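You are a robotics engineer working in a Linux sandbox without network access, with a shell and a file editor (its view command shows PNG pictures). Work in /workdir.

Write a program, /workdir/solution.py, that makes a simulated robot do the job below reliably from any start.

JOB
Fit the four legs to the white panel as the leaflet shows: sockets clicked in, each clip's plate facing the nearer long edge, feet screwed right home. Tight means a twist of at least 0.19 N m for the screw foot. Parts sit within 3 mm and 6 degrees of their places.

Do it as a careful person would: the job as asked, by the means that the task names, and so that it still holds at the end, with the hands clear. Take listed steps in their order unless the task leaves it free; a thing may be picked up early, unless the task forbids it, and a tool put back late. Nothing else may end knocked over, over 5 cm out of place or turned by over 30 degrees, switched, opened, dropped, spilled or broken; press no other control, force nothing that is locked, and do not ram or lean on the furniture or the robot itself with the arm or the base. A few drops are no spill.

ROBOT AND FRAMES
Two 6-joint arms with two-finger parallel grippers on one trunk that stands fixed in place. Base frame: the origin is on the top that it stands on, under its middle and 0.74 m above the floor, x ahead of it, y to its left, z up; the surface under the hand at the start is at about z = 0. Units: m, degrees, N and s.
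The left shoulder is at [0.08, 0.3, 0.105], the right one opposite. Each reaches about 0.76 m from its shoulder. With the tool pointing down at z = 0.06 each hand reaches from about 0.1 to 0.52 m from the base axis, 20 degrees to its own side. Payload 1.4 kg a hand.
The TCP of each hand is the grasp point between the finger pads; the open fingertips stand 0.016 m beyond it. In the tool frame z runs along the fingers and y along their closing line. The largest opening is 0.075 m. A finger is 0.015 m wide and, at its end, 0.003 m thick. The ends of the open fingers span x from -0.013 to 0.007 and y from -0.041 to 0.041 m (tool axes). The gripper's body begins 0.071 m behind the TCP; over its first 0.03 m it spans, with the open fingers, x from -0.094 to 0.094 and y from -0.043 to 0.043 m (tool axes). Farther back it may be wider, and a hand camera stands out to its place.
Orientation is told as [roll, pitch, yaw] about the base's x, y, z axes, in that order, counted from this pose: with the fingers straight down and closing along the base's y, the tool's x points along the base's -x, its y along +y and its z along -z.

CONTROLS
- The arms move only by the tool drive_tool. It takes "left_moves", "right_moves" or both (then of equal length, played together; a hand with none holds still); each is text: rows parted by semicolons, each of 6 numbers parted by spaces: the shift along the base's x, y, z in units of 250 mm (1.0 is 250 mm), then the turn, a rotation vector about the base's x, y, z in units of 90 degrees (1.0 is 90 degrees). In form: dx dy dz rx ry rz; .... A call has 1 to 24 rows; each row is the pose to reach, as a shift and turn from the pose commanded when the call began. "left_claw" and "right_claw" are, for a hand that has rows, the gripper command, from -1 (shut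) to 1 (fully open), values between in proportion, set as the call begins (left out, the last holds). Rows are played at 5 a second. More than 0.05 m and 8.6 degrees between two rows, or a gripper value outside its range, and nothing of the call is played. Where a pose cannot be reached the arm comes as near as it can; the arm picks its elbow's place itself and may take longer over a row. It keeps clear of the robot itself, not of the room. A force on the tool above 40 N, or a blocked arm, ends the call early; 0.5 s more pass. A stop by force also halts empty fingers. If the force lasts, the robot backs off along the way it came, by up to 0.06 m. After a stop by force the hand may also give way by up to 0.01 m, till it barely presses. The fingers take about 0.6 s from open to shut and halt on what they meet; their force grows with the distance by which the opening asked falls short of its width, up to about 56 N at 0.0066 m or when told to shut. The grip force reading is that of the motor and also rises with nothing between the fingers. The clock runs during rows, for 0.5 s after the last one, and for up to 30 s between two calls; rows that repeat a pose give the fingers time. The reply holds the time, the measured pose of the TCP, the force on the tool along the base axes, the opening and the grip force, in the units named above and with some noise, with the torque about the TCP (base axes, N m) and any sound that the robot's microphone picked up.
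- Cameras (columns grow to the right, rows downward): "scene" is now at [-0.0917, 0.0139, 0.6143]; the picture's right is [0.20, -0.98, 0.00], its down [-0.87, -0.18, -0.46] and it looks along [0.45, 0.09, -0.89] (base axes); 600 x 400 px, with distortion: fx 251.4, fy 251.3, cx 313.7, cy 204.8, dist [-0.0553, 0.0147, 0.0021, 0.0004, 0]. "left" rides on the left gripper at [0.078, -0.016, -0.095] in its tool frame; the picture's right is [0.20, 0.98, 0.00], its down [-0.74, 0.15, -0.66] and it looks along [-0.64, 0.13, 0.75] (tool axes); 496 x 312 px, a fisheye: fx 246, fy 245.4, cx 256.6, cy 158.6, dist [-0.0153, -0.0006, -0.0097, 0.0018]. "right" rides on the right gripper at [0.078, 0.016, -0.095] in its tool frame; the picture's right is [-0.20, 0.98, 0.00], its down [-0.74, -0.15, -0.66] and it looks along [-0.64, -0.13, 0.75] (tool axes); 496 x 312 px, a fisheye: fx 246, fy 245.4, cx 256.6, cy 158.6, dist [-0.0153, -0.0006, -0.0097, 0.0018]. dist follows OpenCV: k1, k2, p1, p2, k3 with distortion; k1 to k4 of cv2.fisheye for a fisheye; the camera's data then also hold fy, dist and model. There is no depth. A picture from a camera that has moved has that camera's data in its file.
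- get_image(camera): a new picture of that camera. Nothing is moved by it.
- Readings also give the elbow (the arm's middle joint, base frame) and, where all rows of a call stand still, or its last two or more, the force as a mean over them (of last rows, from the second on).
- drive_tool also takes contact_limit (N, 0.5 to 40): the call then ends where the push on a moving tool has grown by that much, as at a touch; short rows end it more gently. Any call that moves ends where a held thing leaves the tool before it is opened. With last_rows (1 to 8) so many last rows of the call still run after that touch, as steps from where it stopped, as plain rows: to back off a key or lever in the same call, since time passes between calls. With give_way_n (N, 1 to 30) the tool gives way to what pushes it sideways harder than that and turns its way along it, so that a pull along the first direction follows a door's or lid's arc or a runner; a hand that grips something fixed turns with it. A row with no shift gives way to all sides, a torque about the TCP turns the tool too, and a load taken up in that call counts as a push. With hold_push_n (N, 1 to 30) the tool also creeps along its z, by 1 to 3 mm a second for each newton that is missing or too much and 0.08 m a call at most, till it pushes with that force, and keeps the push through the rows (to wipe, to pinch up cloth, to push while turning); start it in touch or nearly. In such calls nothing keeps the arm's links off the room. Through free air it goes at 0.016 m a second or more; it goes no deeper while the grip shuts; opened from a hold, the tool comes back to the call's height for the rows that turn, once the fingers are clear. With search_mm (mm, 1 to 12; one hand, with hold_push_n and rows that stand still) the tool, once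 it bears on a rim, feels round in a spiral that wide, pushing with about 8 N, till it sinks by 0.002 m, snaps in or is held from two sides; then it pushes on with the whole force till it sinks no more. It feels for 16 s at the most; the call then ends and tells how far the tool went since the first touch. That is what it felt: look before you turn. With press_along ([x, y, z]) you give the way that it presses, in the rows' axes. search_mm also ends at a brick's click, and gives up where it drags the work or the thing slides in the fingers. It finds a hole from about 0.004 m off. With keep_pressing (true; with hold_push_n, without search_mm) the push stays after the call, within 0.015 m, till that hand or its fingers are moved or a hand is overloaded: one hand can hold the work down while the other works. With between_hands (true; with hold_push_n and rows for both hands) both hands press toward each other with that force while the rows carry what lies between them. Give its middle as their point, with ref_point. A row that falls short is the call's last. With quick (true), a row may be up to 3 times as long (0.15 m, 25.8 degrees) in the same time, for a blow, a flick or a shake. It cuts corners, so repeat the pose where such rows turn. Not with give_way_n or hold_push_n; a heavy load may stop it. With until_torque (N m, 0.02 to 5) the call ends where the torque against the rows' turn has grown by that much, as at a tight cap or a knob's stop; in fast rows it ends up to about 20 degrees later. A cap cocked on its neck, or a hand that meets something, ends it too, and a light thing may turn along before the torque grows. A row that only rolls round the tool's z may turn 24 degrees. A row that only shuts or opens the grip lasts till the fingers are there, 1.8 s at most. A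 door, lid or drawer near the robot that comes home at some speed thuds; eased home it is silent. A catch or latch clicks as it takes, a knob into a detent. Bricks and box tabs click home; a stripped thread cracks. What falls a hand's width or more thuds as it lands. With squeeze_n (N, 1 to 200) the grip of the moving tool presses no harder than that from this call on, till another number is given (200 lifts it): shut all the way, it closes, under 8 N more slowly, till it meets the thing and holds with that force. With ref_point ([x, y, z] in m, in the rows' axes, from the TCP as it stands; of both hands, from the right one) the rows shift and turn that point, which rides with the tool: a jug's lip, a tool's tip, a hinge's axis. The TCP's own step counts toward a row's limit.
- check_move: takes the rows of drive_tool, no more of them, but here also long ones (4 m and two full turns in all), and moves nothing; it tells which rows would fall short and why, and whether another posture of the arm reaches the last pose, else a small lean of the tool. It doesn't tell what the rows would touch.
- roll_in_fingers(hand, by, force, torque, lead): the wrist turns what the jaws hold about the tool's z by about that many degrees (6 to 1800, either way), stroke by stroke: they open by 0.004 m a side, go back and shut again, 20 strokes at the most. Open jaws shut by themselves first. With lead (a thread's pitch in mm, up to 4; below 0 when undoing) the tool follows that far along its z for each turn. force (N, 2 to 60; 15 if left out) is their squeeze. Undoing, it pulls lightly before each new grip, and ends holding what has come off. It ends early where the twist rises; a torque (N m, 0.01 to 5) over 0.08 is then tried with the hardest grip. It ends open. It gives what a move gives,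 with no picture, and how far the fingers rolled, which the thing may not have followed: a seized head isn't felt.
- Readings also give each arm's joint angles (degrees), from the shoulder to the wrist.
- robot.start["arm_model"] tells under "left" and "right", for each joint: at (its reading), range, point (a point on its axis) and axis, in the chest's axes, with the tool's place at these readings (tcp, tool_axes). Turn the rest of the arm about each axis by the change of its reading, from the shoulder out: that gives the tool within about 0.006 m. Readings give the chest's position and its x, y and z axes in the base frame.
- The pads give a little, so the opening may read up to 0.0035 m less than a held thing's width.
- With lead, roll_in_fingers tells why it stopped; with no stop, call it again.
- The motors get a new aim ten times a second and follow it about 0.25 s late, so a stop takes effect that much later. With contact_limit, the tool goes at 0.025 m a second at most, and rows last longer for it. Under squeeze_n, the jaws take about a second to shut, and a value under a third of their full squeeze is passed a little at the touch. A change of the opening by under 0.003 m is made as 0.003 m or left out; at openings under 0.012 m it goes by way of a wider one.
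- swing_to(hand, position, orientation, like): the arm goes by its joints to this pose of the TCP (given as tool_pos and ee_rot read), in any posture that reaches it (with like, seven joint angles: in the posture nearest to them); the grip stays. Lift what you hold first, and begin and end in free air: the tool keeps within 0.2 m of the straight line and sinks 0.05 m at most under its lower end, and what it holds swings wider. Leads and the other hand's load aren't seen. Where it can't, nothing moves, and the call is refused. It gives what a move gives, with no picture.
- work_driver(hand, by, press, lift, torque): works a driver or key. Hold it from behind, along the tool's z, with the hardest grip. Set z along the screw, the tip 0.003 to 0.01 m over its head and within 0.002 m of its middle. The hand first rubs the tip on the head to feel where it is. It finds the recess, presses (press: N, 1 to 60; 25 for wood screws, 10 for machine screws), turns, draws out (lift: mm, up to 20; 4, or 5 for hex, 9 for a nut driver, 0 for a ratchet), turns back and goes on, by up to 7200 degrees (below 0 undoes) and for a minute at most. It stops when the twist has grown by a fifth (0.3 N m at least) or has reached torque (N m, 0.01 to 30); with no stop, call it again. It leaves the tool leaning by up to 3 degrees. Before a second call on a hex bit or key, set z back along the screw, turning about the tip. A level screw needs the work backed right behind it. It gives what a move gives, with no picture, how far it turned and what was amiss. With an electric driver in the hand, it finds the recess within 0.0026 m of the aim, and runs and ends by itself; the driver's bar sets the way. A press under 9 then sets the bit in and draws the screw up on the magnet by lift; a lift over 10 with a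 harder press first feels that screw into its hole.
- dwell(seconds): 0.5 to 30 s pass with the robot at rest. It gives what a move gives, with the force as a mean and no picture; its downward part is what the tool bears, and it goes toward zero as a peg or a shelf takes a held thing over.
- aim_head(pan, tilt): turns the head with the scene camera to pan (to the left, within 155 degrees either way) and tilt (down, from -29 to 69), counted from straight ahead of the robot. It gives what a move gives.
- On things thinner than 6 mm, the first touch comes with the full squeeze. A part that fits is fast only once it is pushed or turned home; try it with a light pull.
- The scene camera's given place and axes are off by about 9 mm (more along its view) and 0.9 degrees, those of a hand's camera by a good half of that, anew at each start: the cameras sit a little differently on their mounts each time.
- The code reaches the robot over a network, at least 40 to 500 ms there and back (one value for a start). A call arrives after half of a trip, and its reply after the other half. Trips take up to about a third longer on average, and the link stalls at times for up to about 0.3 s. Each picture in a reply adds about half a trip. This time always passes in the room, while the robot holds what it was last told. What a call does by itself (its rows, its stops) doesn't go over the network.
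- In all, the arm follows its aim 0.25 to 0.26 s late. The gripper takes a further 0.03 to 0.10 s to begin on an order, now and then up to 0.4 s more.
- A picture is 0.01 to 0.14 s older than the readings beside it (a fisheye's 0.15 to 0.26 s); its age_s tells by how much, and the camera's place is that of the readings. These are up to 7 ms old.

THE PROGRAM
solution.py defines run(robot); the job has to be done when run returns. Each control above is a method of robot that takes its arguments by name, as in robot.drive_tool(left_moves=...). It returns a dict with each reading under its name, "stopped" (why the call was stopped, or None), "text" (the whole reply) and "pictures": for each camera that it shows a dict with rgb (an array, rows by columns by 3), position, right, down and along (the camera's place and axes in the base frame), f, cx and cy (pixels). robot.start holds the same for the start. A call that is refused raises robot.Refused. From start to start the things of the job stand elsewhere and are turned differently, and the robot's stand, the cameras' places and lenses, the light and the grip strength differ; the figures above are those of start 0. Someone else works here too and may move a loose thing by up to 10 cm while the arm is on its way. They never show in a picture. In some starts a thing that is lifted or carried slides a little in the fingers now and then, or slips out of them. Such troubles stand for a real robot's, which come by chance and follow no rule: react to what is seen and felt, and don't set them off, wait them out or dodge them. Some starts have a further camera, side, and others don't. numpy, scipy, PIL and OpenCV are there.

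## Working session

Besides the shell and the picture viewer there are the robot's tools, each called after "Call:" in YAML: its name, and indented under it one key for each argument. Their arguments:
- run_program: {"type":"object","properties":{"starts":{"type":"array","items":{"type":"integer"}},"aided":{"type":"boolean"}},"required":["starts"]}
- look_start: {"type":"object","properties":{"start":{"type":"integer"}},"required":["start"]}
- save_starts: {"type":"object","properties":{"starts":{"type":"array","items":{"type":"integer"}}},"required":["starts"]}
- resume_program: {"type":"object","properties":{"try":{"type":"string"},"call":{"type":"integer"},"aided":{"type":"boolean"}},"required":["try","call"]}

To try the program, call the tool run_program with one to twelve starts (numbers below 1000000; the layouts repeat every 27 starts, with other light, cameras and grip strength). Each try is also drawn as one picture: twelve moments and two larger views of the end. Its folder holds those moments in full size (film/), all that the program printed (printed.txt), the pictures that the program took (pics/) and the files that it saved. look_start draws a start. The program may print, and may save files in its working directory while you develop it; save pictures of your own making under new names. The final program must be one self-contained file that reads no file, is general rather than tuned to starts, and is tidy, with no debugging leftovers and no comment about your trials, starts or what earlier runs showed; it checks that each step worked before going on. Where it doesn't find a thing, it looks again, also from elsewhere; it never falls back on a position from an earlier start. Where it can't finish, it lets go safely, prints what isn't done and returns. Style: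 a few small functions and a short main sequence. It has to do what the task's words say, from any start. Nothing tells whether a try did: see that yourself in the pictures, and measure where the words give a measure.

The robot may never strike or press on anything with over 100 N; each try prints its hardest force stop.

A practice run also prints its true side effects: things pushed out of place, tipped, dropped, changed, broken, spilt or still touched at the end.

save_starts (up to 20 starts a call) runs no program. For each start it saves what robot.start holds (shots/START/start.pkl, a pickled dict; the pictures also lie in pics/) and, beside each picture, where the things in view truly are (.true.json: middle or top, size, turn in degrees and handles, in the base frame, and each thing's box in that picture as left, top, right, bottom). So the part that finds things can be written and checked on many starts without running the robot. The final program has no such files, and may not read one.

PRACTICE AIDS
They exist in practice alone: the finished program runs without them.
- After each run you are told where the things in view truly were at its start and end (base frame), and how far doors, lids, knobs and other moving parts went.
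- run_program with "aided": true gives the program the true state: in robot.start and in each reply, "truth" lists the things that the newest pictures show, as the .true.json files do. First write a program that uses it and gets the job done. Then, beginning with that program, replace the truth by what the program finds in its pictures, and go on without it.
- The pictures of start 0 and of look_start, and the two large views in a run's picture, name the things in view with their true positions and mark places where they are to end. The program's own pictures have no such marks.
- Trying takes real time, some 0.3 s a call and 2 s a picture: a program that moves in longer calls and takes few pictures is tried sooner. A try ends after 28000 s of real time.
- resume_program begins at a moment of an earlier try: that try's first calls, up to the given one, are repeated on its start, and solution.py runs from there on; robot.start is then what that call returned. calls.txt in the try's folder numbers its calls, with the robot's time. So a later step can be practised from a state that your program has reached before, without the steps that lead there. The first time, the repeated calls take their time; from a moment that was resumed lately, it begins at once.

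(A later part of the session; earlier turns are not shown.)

```bash
cd /workdir; ls; ls src; wc -l src/*; diff -rq src src_068
```

```text
an1.py
bot0.py
cal1.py
cal2.py
cal3.py
cal4.py
cal5.py
cal6.py
cal7.py
cal8.py
cal9.py
cal_0.pkl
cal_26.pkl
cal_8.pkl
e1.py
e2.py
e3.py
e4.py
ed.py
exp1.py
exp2.py
exp3.py
final.py
geo1.py
kin0.py
lg.sh
lib0.py
loose_0.pkl
loose_12.pkl
loose_17.pkl
loose_5.pkl
mk.sh
mock.py
o0.txt
o1.txt
off.py
old
p.out
p.py
p1.txt
p2.txt
pics
pw.py
runs
selfs_in.pkl
selfx.npy
sh.py
shots
sm.sh
solution.py
src
src_032
src_038b
src_044
src_048
src_055
src_059
src_062
src_065
src_068
src_lying
start0
t1.py
t10.py
t100.py
t101.py
t102.py
t103.py
t104.py
t105.py
t106.py
t107.py
t108.py
t109.py
t11.py
t12.py
t13.py
t14.py
t15.py
t16.py
t17.py
t18.py
t19.py
t2.py
t20.py
t21.py
t22.py
t23.py
t24.py
t25.py
t26.py
t27.py
t28.py
t29.py
t3.py
t30.py
t31.py
t32.py
t33.py
t34.py
t4.py
t40.py
t41.py
t42.py
t43.py
t44.py
t5.py
t50.py
t51.py
t52.py
t53.py
t54.py
t55.py
t56.py
t57.py
t58.py
t59.py
t6.py
t60.py
t61.py
t62.py
t63.py
t64.py
t65.py
t66.py
t67.py
t68.py
t69.py
t7.py
t70.py
t71.py
t72.py
t73.py
t74.py
t75.py
t76.py
t77.py
t78.py
t79.py
t8.py
t80.py
t81.py
t82.py
t83.py
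t84.py
t85.py
t86.py
t87.py
t88.py
t89.py
t9.py
t90.pkl
t90.py
t91.py
t92.py
t93.py
t94.py
t95.py
t96.py
t97.py
t98.py
t99.py
tip1.py
tools.py
tr.py
tr2.py
v
ways.pkl
x1.py
x10.py
x11.py
x12.py
x13.py
x14.py
x15.py
x16.py
x17.py
x18.py
x19.py
x2.py
x20.py
x21.py
x22.py
x23.py
x24.py
x25.py
x26.py
x27.py
x28.py
x29.py
x3.py
x30.py
x31.py
x32.py
x33.py
x34.py
x4.py
x5.py
x6.py
x7.py
x7a.py
x8.py
x9.py
x9a.py
xs.py
a_geom.py
b_view.py
c_arm.py
d_room.py
e_cal.py
f_parts.py
g_grasp.py
h_survey.py
i_bench.py
j_plan.py
k_carry.py
l_fit.py
m_screw.py
y_main.py
z_debug.py
  118 src/a_geom.py
   76 src/b_view.py
  173 src/c_arm.py
  112 src/d_room.py
  153 src/e_cal.py
  166 src/f_parts.py
   94 src/g_grasp.py
   94 src/h_survey.py
   90 src/i_bench.py
   86 src/j_plan.py
  171 src/k_carry.py
  147 src/l_fit.py
  167 src/m_screw.py
   76 src/y_main.py
   61 src/z_debug.py
 1784 total
```

```bash
cd /workdir; python final.py; wc -l solution.py; cp solution.py /workdir/old/solution_068_final.py; sed -n 1,420p solution.py
```

```text
1676 lines; longer than 120: []
1673 solution.py
"""Fits four legs (socket, tube, plinth clip and screw foot) to the white panel."""
import contextlib
import copy

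import cv2
import numpy as np
from scipy import ndimage
from scipy.optimize import linear_sum_assignment
from scipy.spatial.transform import Rotation


class Failed(Exception):
    """A step that could not be done."""


# ---------------------------------------------------------------- poses (4 x 4, metres and degrees)

def shift(x=0., y=0., z=0.):
    """The pose that shifts; arrays give a stack of poses."""
    pose = np.tile(np.eye(4), np.broadcast(x, y, z).shape + (1, 1))
    pose[..., 0, 3], pose[..., 1, 3], pose[..., 2, 3] = x, y, z
    return pose


def turn(x=0., y=0., z=0.):
    """The pose that turns by a rotation vector; arrays give a stack of poses."""
    vector = np.stack(np.broadcast_arrays(x, y, z), -1)
    pose = np.tile(np.eye(4), vector.shape[:-1] + (1, 1))
    matrices = Rotation.from_rotvec(vector.reshape(-1, 3), degrees=True).as_matrix()
    pose[..., :3, :3] = matrices.reshape(vector.shape[:-1] + (3, 3))
    return pose


def place(pose):
    return pose[..., :3, 3]


def apply(pose, points):
    return np.asarray(points) @ pose[..., :3, :3].swapaxes(-1, -2) + pose[..., None, :3, 3]


def turn_between(a, b):
    """The rotation vector, in the base's axes, that leads from pose a to pose b."""
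    return Rotation.from_matrix(b[..., :3, :3] @ a[..., :3, :3].swapaxes(-1, -2)).as_rotvec(degrees=True)


def yaw_of(pose):
    return np.degrees(np.arctan2(pose[..., 1, 0], pose[..., 0, 0]))


def norm(vectors):
    return np.linalg.norm(vectors, axis=-1)


def circle(radius, z=0., count=24, start=0, end=360):
    angles = np.radians(np.linspace(start, end, count, endpoint=False))
    return np.stack(np.broadcast_arrays(radius * np.cos(angles), radius * np.sin(angles), z), -1)


def lattice(*axes):
    return np.stack(np.meshgrid(*axes, indexing='ij'), -1).reshape(-1, len(axes))


def solve(residuals, x, rounds=4):
    """Gauss-Newton that discounts outliers. Unknowns and residuals are in units of their expected size."""
    for _ in range(rounds):
        r = residuals(x)
        slopes = np.array([(residuals(x + step) - r) / 1e-3 for step in 1e-3 * np.eye(len(x))])
        weighted = slopes / (1 + (r / 2) ** 2)
        x = x - np.linalg.solve(weighted @ slopes.T + np.eye(len(x)), weighted @ r + x)
    return x


inv = np.linalg.inv

# ---------------------------------------------------------------- the arms' geometry

FINGERS_DOWN = turn(y=180)
SHOULDERS = {'left': np.array([0.06, 0.3, 0.105]), 'right': np.array([0.06, -0.3, 0.105])}
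JOINT_RANGE = np.array([[-146, -88, 2, -88, -88, -118], [146, 118, 175, 88, 88, 118]])
LINKS = [shift(x=0.02), shift(z=0.264), shift(-0.06, 0, 0.245), shift(z=0.074), shift(), shift(0.044, 0, 0.1663)]


def link_poses(side, joints):
    """The poses at the ends of the six links; the last is the tool's."""
    pose, poses = shift(*SHOULDERS[side]), []
    for angle, axis, link in zip(np.moveaxis(joints, -1, 0), 'zyyyxz', LINKS):
        pose = pose @ turn(**{axis: angle}) @ link
        poses.append(pose)
    return poses


def tool_at(side, joints):
    return link_poses(side, joints)[-1]


def joints_for(side, tool):
    """The joint angles for a pose of the tool, or nan where the arm is too short."""
    x, y, z = np.moveaxis(place(tool @ inv(LINKS[-1])) - SHOULDERS[side], -1, 0)
    swing = np.degrees(np.arctan2(y, x))
    wrist = (turn(z=-swing) @ tool)[..., :3, :3]
    pitch = np.arctan2(wrist[..., 0, 2], wrist[..., 2, 2]) % (2 * np.pi)
    x, z = np.hypot(x, y) - 0.02 - 0.074 * np.sin(pitch), z - 0.074 * np.cos(pitch)
    upper, lower = 0.264, np.hypot(0.06, 0.245)
    cosine = (x * x + z * z - upper ** 2 - lower ** 2) / (2 * upper * lower)
    bend = np.arccos(np.where(abs(cosine) <= 1, cosine, np.nan))
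    shoulder = np.arctan2(x, z) - np.arctan2(lower * np.sin(bend), upper + lower * np.cos(bend))
    elbow = bend + np.arctan2(0.06, 0.245)
    return np.degrees(np.stack([np.radians(swing), shoulder, elbow, pitch - shoulder - elbow,
                                -np.arcsin(wrist[..., 1, 2].clip(-1, 1)),
                                np.arctan2(wrist[..., 1, 0], wrist[..., 1, 1])], -1))


def joint_room(joints):
    """Degrees left to the nearest end of a joint's range."""
    return np.nan_to_num(np.minimum(joints - JOINT_RANGE[0], JOINT_RANGE[1] - joints).min(-1), nan=-99)


# ---------------------------------------------------------------- pictures

RED, BLUE = 0, 2


def sample(image, pixels):
    return ndimage.map_coordinates(image, [pixels[..., 1], pixels[..., 0]], order=1, mode='nearest')


def given_pose(picture):
    pose = shift(*picture['position'])
    pose[:3, :3] = np.transpose([picture['right'], picture['down'], picture['along']])
    return pose


class View:
    """A picture with its lens, its pose and a map of the pixels that show the room."""

    def __init__(self, picture, pose):
        self.lens, self.pose = picture, pose
        self.mingled = ()  # the kinds of part that are not seen against wood
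        self.rgb = cv2.GaussianBlur(picture['rgb'].astype(np.float32), (0, 0), 0.7)
        rows, columns = np.indices(self.rgb.shape[:2])
        self.free = np.zeros(rows.shape, np.uint8)
        self.free[3:-3, 3:-3] = 1
        if picture['model'] == 'fisheye':
            self.free[np.hypot(columns - picture['cx'], rows - picture['cy']) > 1.03 * picture['f']] = 0

    def project(self, points, pose=None):
        x, y, z = np.moveaxis(apply(inv(self.pose if pose is None else pose), points), -1, 0)
        k, radius = self.lens['dist'], np.hypot(x, y) + 1e-9
        if self.lens['model'] == 'fisheye':
            angle = np.minimum(np.arctan2(radius, z), 1.4)
            scale = angle * np.polyval([k[3], k[2], k[1], k[0], 1], angle ** 2) / radius
            x, y = x * scale, y * scale
        else:
            z = np.maximum(z, radius / 5)
            x, y, r2 = x / z, y / z, (radius / z) ** 2
            scale = np.polyval([k[4], k[1], k[0], 1], r2) + 2 * (k[2] * y + k[3] * x)
            x, y = x * scale + k[3] * r2, y * scale + k[2] * r2
        return np.stack([self.lens['cx'] + self.lens['f'] * x, self.lens['cy'] + self.lens['fy'] * y], -1)

    def shows(self, pixels):
        return sample(self.free, pixels) > 0

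    def hide(self, points, margin=3):
        """Rules out the pixels of a convex body."""
        hull = cv2.convexHull(np.int32(self.project(points).round()))
        cv2.fillConvexPoly(self.free, hull, 0)
        cv2.polylines(self.free, [hull], True, 0, 2 * margin)

    def rise(self, dark, light, channel):
        """The rise in brightness from some pixels to others, and their mean brightness."""
        if channel is None:
            (red, _), (blue, level) = self.rise(dark, light, RED), self.rise(dark, light, BLUE)
            return np.hypot(red, blue), level
        dark, light = sample(self.rgb[..., channel], dark), sample(self.rgb[..., channel], light)
        return light - dark, (light + dark) / 2

    def edges(self, points, outwards, along, reach, channel):
        """Seeks a rise in a channel (None: any change) across an outline: gives pixels, normals and rises."""
        pixels = self.project(points)
        tangents = self.project(points + 1e-4 * along) - pixels
        normals = tangents[:, ::-1] * [1, -1] / (norm(tangents)[:, None] + 1e-12)
        normals *= np.sign(((self.project(points + 1e-4 * outwards) - pixels) * normals).sum(1))[:, None]
        steps = np.arange(-reach - 1, reach + 1.1, 0.5)
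        across = pixels[:, None] + steps[:, None] * normals[:, None]
        rises = self.rise(across[:, :-2], across[:, 2:], channel)[0]
        best = rises[:, 1:-1].argmax(1) + 1
        before, peak, after = (rises[np.arange(len(best)), best + k] for k in (-1, 0, 1))
        offsets = steps[best + 1] + 0.25 * np.clip((before - after) / (before - 2 * peak + after - 1e-6), -2, 2)
        found = pixels + offsets[:, None] * normals
        sure = self.shows(pixels) & self.shows(found) & (peak >= np.maximum(before, after))
        return found, normals, peak * sure


# ---------------------------------------------------------------- the arms

OPEN = 0.075
FINGER = [(0.016, -0.001, 0.003), (0, -0.015, 0.005), (-0.02, -0.035, 0.011), (-0.04, -0.06, 0.018),
          (-0.055, -0.095, 0.026), (-0.085, -0.095, 0.028)]  # cross sections: z, back edge, thickness
STIFFNESS = np.array([80, 80, 80, 10, 10, 10])  # N m per radian
MOST_LEAD = np.array([9.2, 9.2, 9.2, 16, 16, 16])  # with a joint's aim farther ahead, the arm may count as blocked
FRICTION = np.array([0.2, 0.35, 0.5, 0.3, 0.3, 0.3])  # how far each joint trails its aim
BACKLASH = np.array([0.14, 0.01, 0.01, 0.02, 0.05, 0.05])  # play that the readings do not show
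SMALL_TURNS = turn(*np.transpose(sorted(lattice(*[np.arange(-7.5, 8, 1.5)] * 3), key=norm)))


def box(xs, ys, zs):
    return lattice(xs, ys, zs)


def hand_blocks(width):
    """The fingers and their slide as convex blocks in the tool's frame."""
    blocks = [box([-0.095, 0.007], [-0.045, 0.045], [-0.085, -0.07])]
    for side in (-1, 1):
        cuts = [box([back, 0.007], side * (width / 2 + np.array([0, thick])), [z]) for z, back, thick in FINGER]
        blocks += [np.vstack(pair) for pair in zip(cuts, cuts[1:])]
    return blocks


def gravity_load(joints):
    """The torque that the arm's own weight puts on each joint."""
    shoulder, elbow, wrist = np.moveaxis(np.sin(np.radians(np.cumsum(joints[..., 1:4], -1) - [0, 14, 0])), -1, 0)
    loads = np.cumsum([1.6 * wrist, 5.1 * elbow, 8.4 * shoulder], 0)[::-1]
    return np.stack([0 * wrist, *loads, 0 * wrist, 0 * wrist], -1)


def strain(lead):
    return (abs(lead) / MOST_LEAD).max(-1)


class Arm:
    """One arm. Its poses are true ones: the readings corrected by the calibration."""

    def __init__(self, robot, side):
        self.robot, self.side, self.sign = robot, side, np.sign(SHOULDERS[side][1])
        self.offsets, self.sag, self.play = np.zeros((3, 6))
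        self.joints = self.held = None
        self.base, self.clicks, self.adrift = np.eye(4), 0, False
        self.read(robot.start)
        self.aim = self.joints
        self.mount = self.given_mount = inv(tool_at(side, self.joints)) @ given_pose(robot.start['pictures'][side])

    def read(self, reply):
        reading = shift(*reply[self.side + '_tool_pos'])
        reading[:3, :3] = Rotation.from_euler('xyz', reply[self.side + '_ee_rot'], degrees=True).as_matrix()
        joints = joints_for(self.side, reading @ FINGERS_DOWN)
        if self.joints is not None:
            self.play = np.clip(self.play + joints - self.joints, -BACKLASH, BACKLASH)
        self.joints, self.reply = joints, reply
        self.width = reply[self.side + '_grip_width']
        self.force, self.torque = (np.array(reply[self.side + name]) for name in ('_wrist_force', '_torque'))
        heard = ' '.join(line for line in reply['text'].splitlines() if line.startswith('heard'))
        self.clicks += ('snap' in heard) - ('pop' in heard)
        return reply

    def links(self, joints):
        true_joints = joints + self.offsets + self.sag * gravity_load(joints)
        return [self.base @ link for link in link_poses(self.side, true_joints)]

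    def true_tool(self, joints):
        return self.links(joints)[-1]

    @property
    def tool(self):
        return self.true_tool(self.joints - self.play)

    def readings_for(self, tool):
        joints = joints_for(self.side, inv(self.base) @ tool) - self.offsets
        return joints - self.sag * gravity_load(joints - self.sag * gravity_load(joints))

    def drive(self, aims, width=None, **options):
        """One call through the given joint aims; tells whether it got to the end."""
        start, poses = tool_at(self.side, self.aim), tool_at(self.side, np.array(aims))
        rows = np.hstack([(place(poses) - place(start)) / 0.25, turn_between(start, poses) / 90])
        options[self.side + '_moves'] = '; '.join(' '.join('%.6f' % value for value in row) for row in rows)
        if width is not None:
            options[self.side + '_claw'] = float(np.clip(2 * width / OPEN - 1, -1, 1))
        self.aim = aims[-1]
        reply = self.read(self.robot.drive_tool(**options))
        slack = strain(self.aim - self.joints) > 0.85 and norm(self.force) < 14  # a block after the rows is not told
        short = slack or bool(reply['stopped']) or 'out of reach' in reply['text']
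        if short or self.adrift:
            self.anchor()
        return not short

    def anchor(self):
        """After a stop the robot's aim is unknown, until a swing to where the arm stands sets it anew."""
        spot, angles, joints = (list(self.reply[self.side + key]) for key in ('_tool_pos', '_ee_rot', '_joint angles'))
        try:
            reply = self.read(self.robot.swing_to(hand=self.side, position=spot, orientation=angles, like=joints))
            self.adrift = bool(reply['stopped'])
        except self.robot.Refused:
            self.adrift = True
        self.aim = self.joints

    def follow(self, path, step=0.04):
        """Goes through a list of joint angles; tells whether it got to the end."""
        if joint_room(np.array(path)).min() < -6:
            raise Failed('a pose is out of the %s arm\'s reach' % self.side)
        corners = np.vstack([self.aim, np.clip(path, *JOINT_RANGE)])
        fine = np.vstack([np.linspace(a, b, 40) for a, b in zip(corners, corners[1:])])
        poses = tool_at(self.side, fine)
        steps = np.maximum(norm(np.diff(place(poses), axis=0)) / step, norm(turn_between(poses[:-1], poses[1:])) / 7)
        way = np.r_[0, np.cumsum(steps)]
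        marks = np.linspace(0, way[-1], int(way[-1]) + 2)[1:]
        aims = np.transpose([np.interp(marks, way, column) for column in fine.T])
        return all(self.drive(aims[first:first + 24]) for first in range(0, len(aims), 24))

    def step_to(self, tool):
        """A short move that allows for the joints' friction. At the end of a joint's range the tool leans a little."""
        goals = self.readings_for(tool @ SMALL_TURNS)
        error = goals[(joint_room(goals) > 1).argmax()] - (self.joints - self.play)
        way = np.sign(error) * (abs(error) > 0.06)
        extra = np.maximum(0, 0.6 * FRICTION - way * (self.aim - self.joints))
        return self.follow([self.aim + way * (abs(error) + extra)])

    def slide_to(self, tool, step=0.012):
        """Goes straight to a pose, step by step; tells whether nothing held it up."""
        start, way, turned = self.tool, place(tool) - place(self.tool), turn_between(self.tool, tool)
        for part in np.linspace(0, 1, 2 + int(max(norm(way) / step, norm(turned) / 4)))[1:]:
            pose = turn(*part * turned) @ start
            pose[:3, 3] = place(start) + part * way
            stepped = self.step_to(pose)
            lag, push = np.array([place(pose) - place(self.tool), -self.force]) @ way / (norm(way) + 1e-9)
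            if not stepped or lag > (0.0015 if push > 18 else 0.004 + step / 5):
                return False
        return True

    def settle(self, tool, within=0.0007, tries=6):
        for _ in range(tries):
            if norm(place(self.tool) - place(tool)) < within and norm(turn_between(self.tool, tool)) < 1:
                break
            self.step_to(tool)

    def lead(self, joints, point, force, moment=0):
        """How far the aims must lead the joints for a force at a point, and a moment."""
        links = self.links(joints)
        pivots = [SHOULDERS[self.side]] + [place(link) for link in links]
        return np.degrees(np.stack([(link[..., :3, axis] * (np.cross(point - pivot, force) + moment)).sum(-1)
                                    for link, pivot, axis in zip(links, pivots, (2, 1, 1, 1, 0, 2))], -1) / STIFFNESS)

    def push(self, force):
        """Presses the held part down from where it stands."""
        lead = self.lead(self.joints, place(self.tool @ self.held.pose), [0, 0, -force])
        return self.follow([self.joints + lead], 0.008)

    def grip(self, width, squeeze=200):
        self.drive([self.aim], width, squeeze_n=squeeze)

    def hide_in(self, view):
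        for block in hand_blocks(self.width):
            view.hide(apply(self.tool, block))

    def look(self, whole=False):
        """A view from the hand's camera; the fingers are ruled out unless the whole is asked for."""
        self.drive([self.aim])
        view = View(self.robot.get_image(camera=self.side)['pictures'][self.side], self.tool @ self.mount)
        view.joints = self.joints - self.play
        if not whole:
            self.hide_in(view)
        return view


# ---------------------------------------------------------------- keeping clear of things

def block(x, y, top, half_x=0., half_y=0., radius=0., yaw=0.):
    """An obstacle: an upright box with rounded corners that stands on the table."""
    return [x, y, top, half_x, half_y, radius, np.radians(yaw)]


def gaps(points, blocks):
    """The distance from each point to the nearest obstacle; below 0 inside."""
    x, y, z = np.moveaxis(np.asarray(points, np.float32), -1, 0)
    nearest = z
    for x0, y0, top, half_x, half_y, radius, yaw in np.array(blocks, np.float32):
        a = abs((x - x0) * np.cos(yaw) + (y - y0) * np.sin(yaw)) - half_x
        b = abs((y - y0) * np.cos(yaw) - (x - x0) * np.sin(yaw)) - half_y
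        aside, above = np.sqrt(a.clip(0) ** 2 + b.clip(0) ** 2) - radius, z - top
        nearest = np.minimum(nearest, np.sqrt(aside.clip(0) ** 2 + above.clip(0) ** 2)
                             + np.maximum(aside, above).clip(None, 0))
    return nearest


def balls(start, end, radius, count):
    return np.c_[np.linspace(start, end, count), np.full(count, radius)]


def finger_balls(width):
    """The fingers as balls (x, y, z, radius) in the tool's frame."""
    rows = []
    for side in (-1, 1):
        for z, back, thick in FINGER[:5]:
            y, count = side * (width + thick) / 2, 2 + int((0.007 - back) / 0.02)
            rows.append(balls([0.007 - thick / 2, y, z], [back + thick / 2, y, z], thick / 2, count))
    return np.vstack(rows)


def body_balls(side):
    """The rest of the hand, with its camera."""
    camera = [0.08, -0.016 * np.sign(SHOULDERS[side][1]), -0.1]
    return np.vstack([balls([x, -0.032, -0.084], [x, 0.032, -0.084], 0.014, 4) for x in (-0.005, -0.03, -0.058, -0.083)]
                     + [balls([-0.044, 0, -0.11], [-0.044, 0, -0.2], 0.036, 4),
                        balls([0.01, 0, -0.107], camera, 0.01, 4), balls(camera, camera, 0.022, 1)])


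ARM_BALLS = {1: balls([0, 0, -0.1], [0, 0, 0], 0.05, 2), 2: balls([0, 0, -0.2], [0, 0, 0], 0.04, 5),
             3: balls([0, 0, 0], [-0.06, 0, 0], 0.038, 3)}  # by link
STANDS = [block(0, 0, 0.7, radius=0.045)] + [block(x, y, top, *size) for x, y, _ in SHOULDERS.values()
                                             for top, size in ((0.14, (0.015, 0.01, 0.035)), (0.02, (0.036, 0.1)))]
RACK_TOP = 0.026
RACKS = block(0.3, 0.1, RACK_TOP + 0.001, 1, 1)  # they look like the table, so they are taken to be everywhere


def ball_gaps(poses, shape, blocks):
    return (gaps(apply(poses, shape[:, :3]), blocks) - shape[:, 3]).min(-1)


def self_gap(arm, joints, width):
    """How far the hand stays from where the robot would stop it, to keep it off its own body."""
    links, (x, y, _) = link_poses(arm.side, joints), SHOULDERS[arm.side]
```

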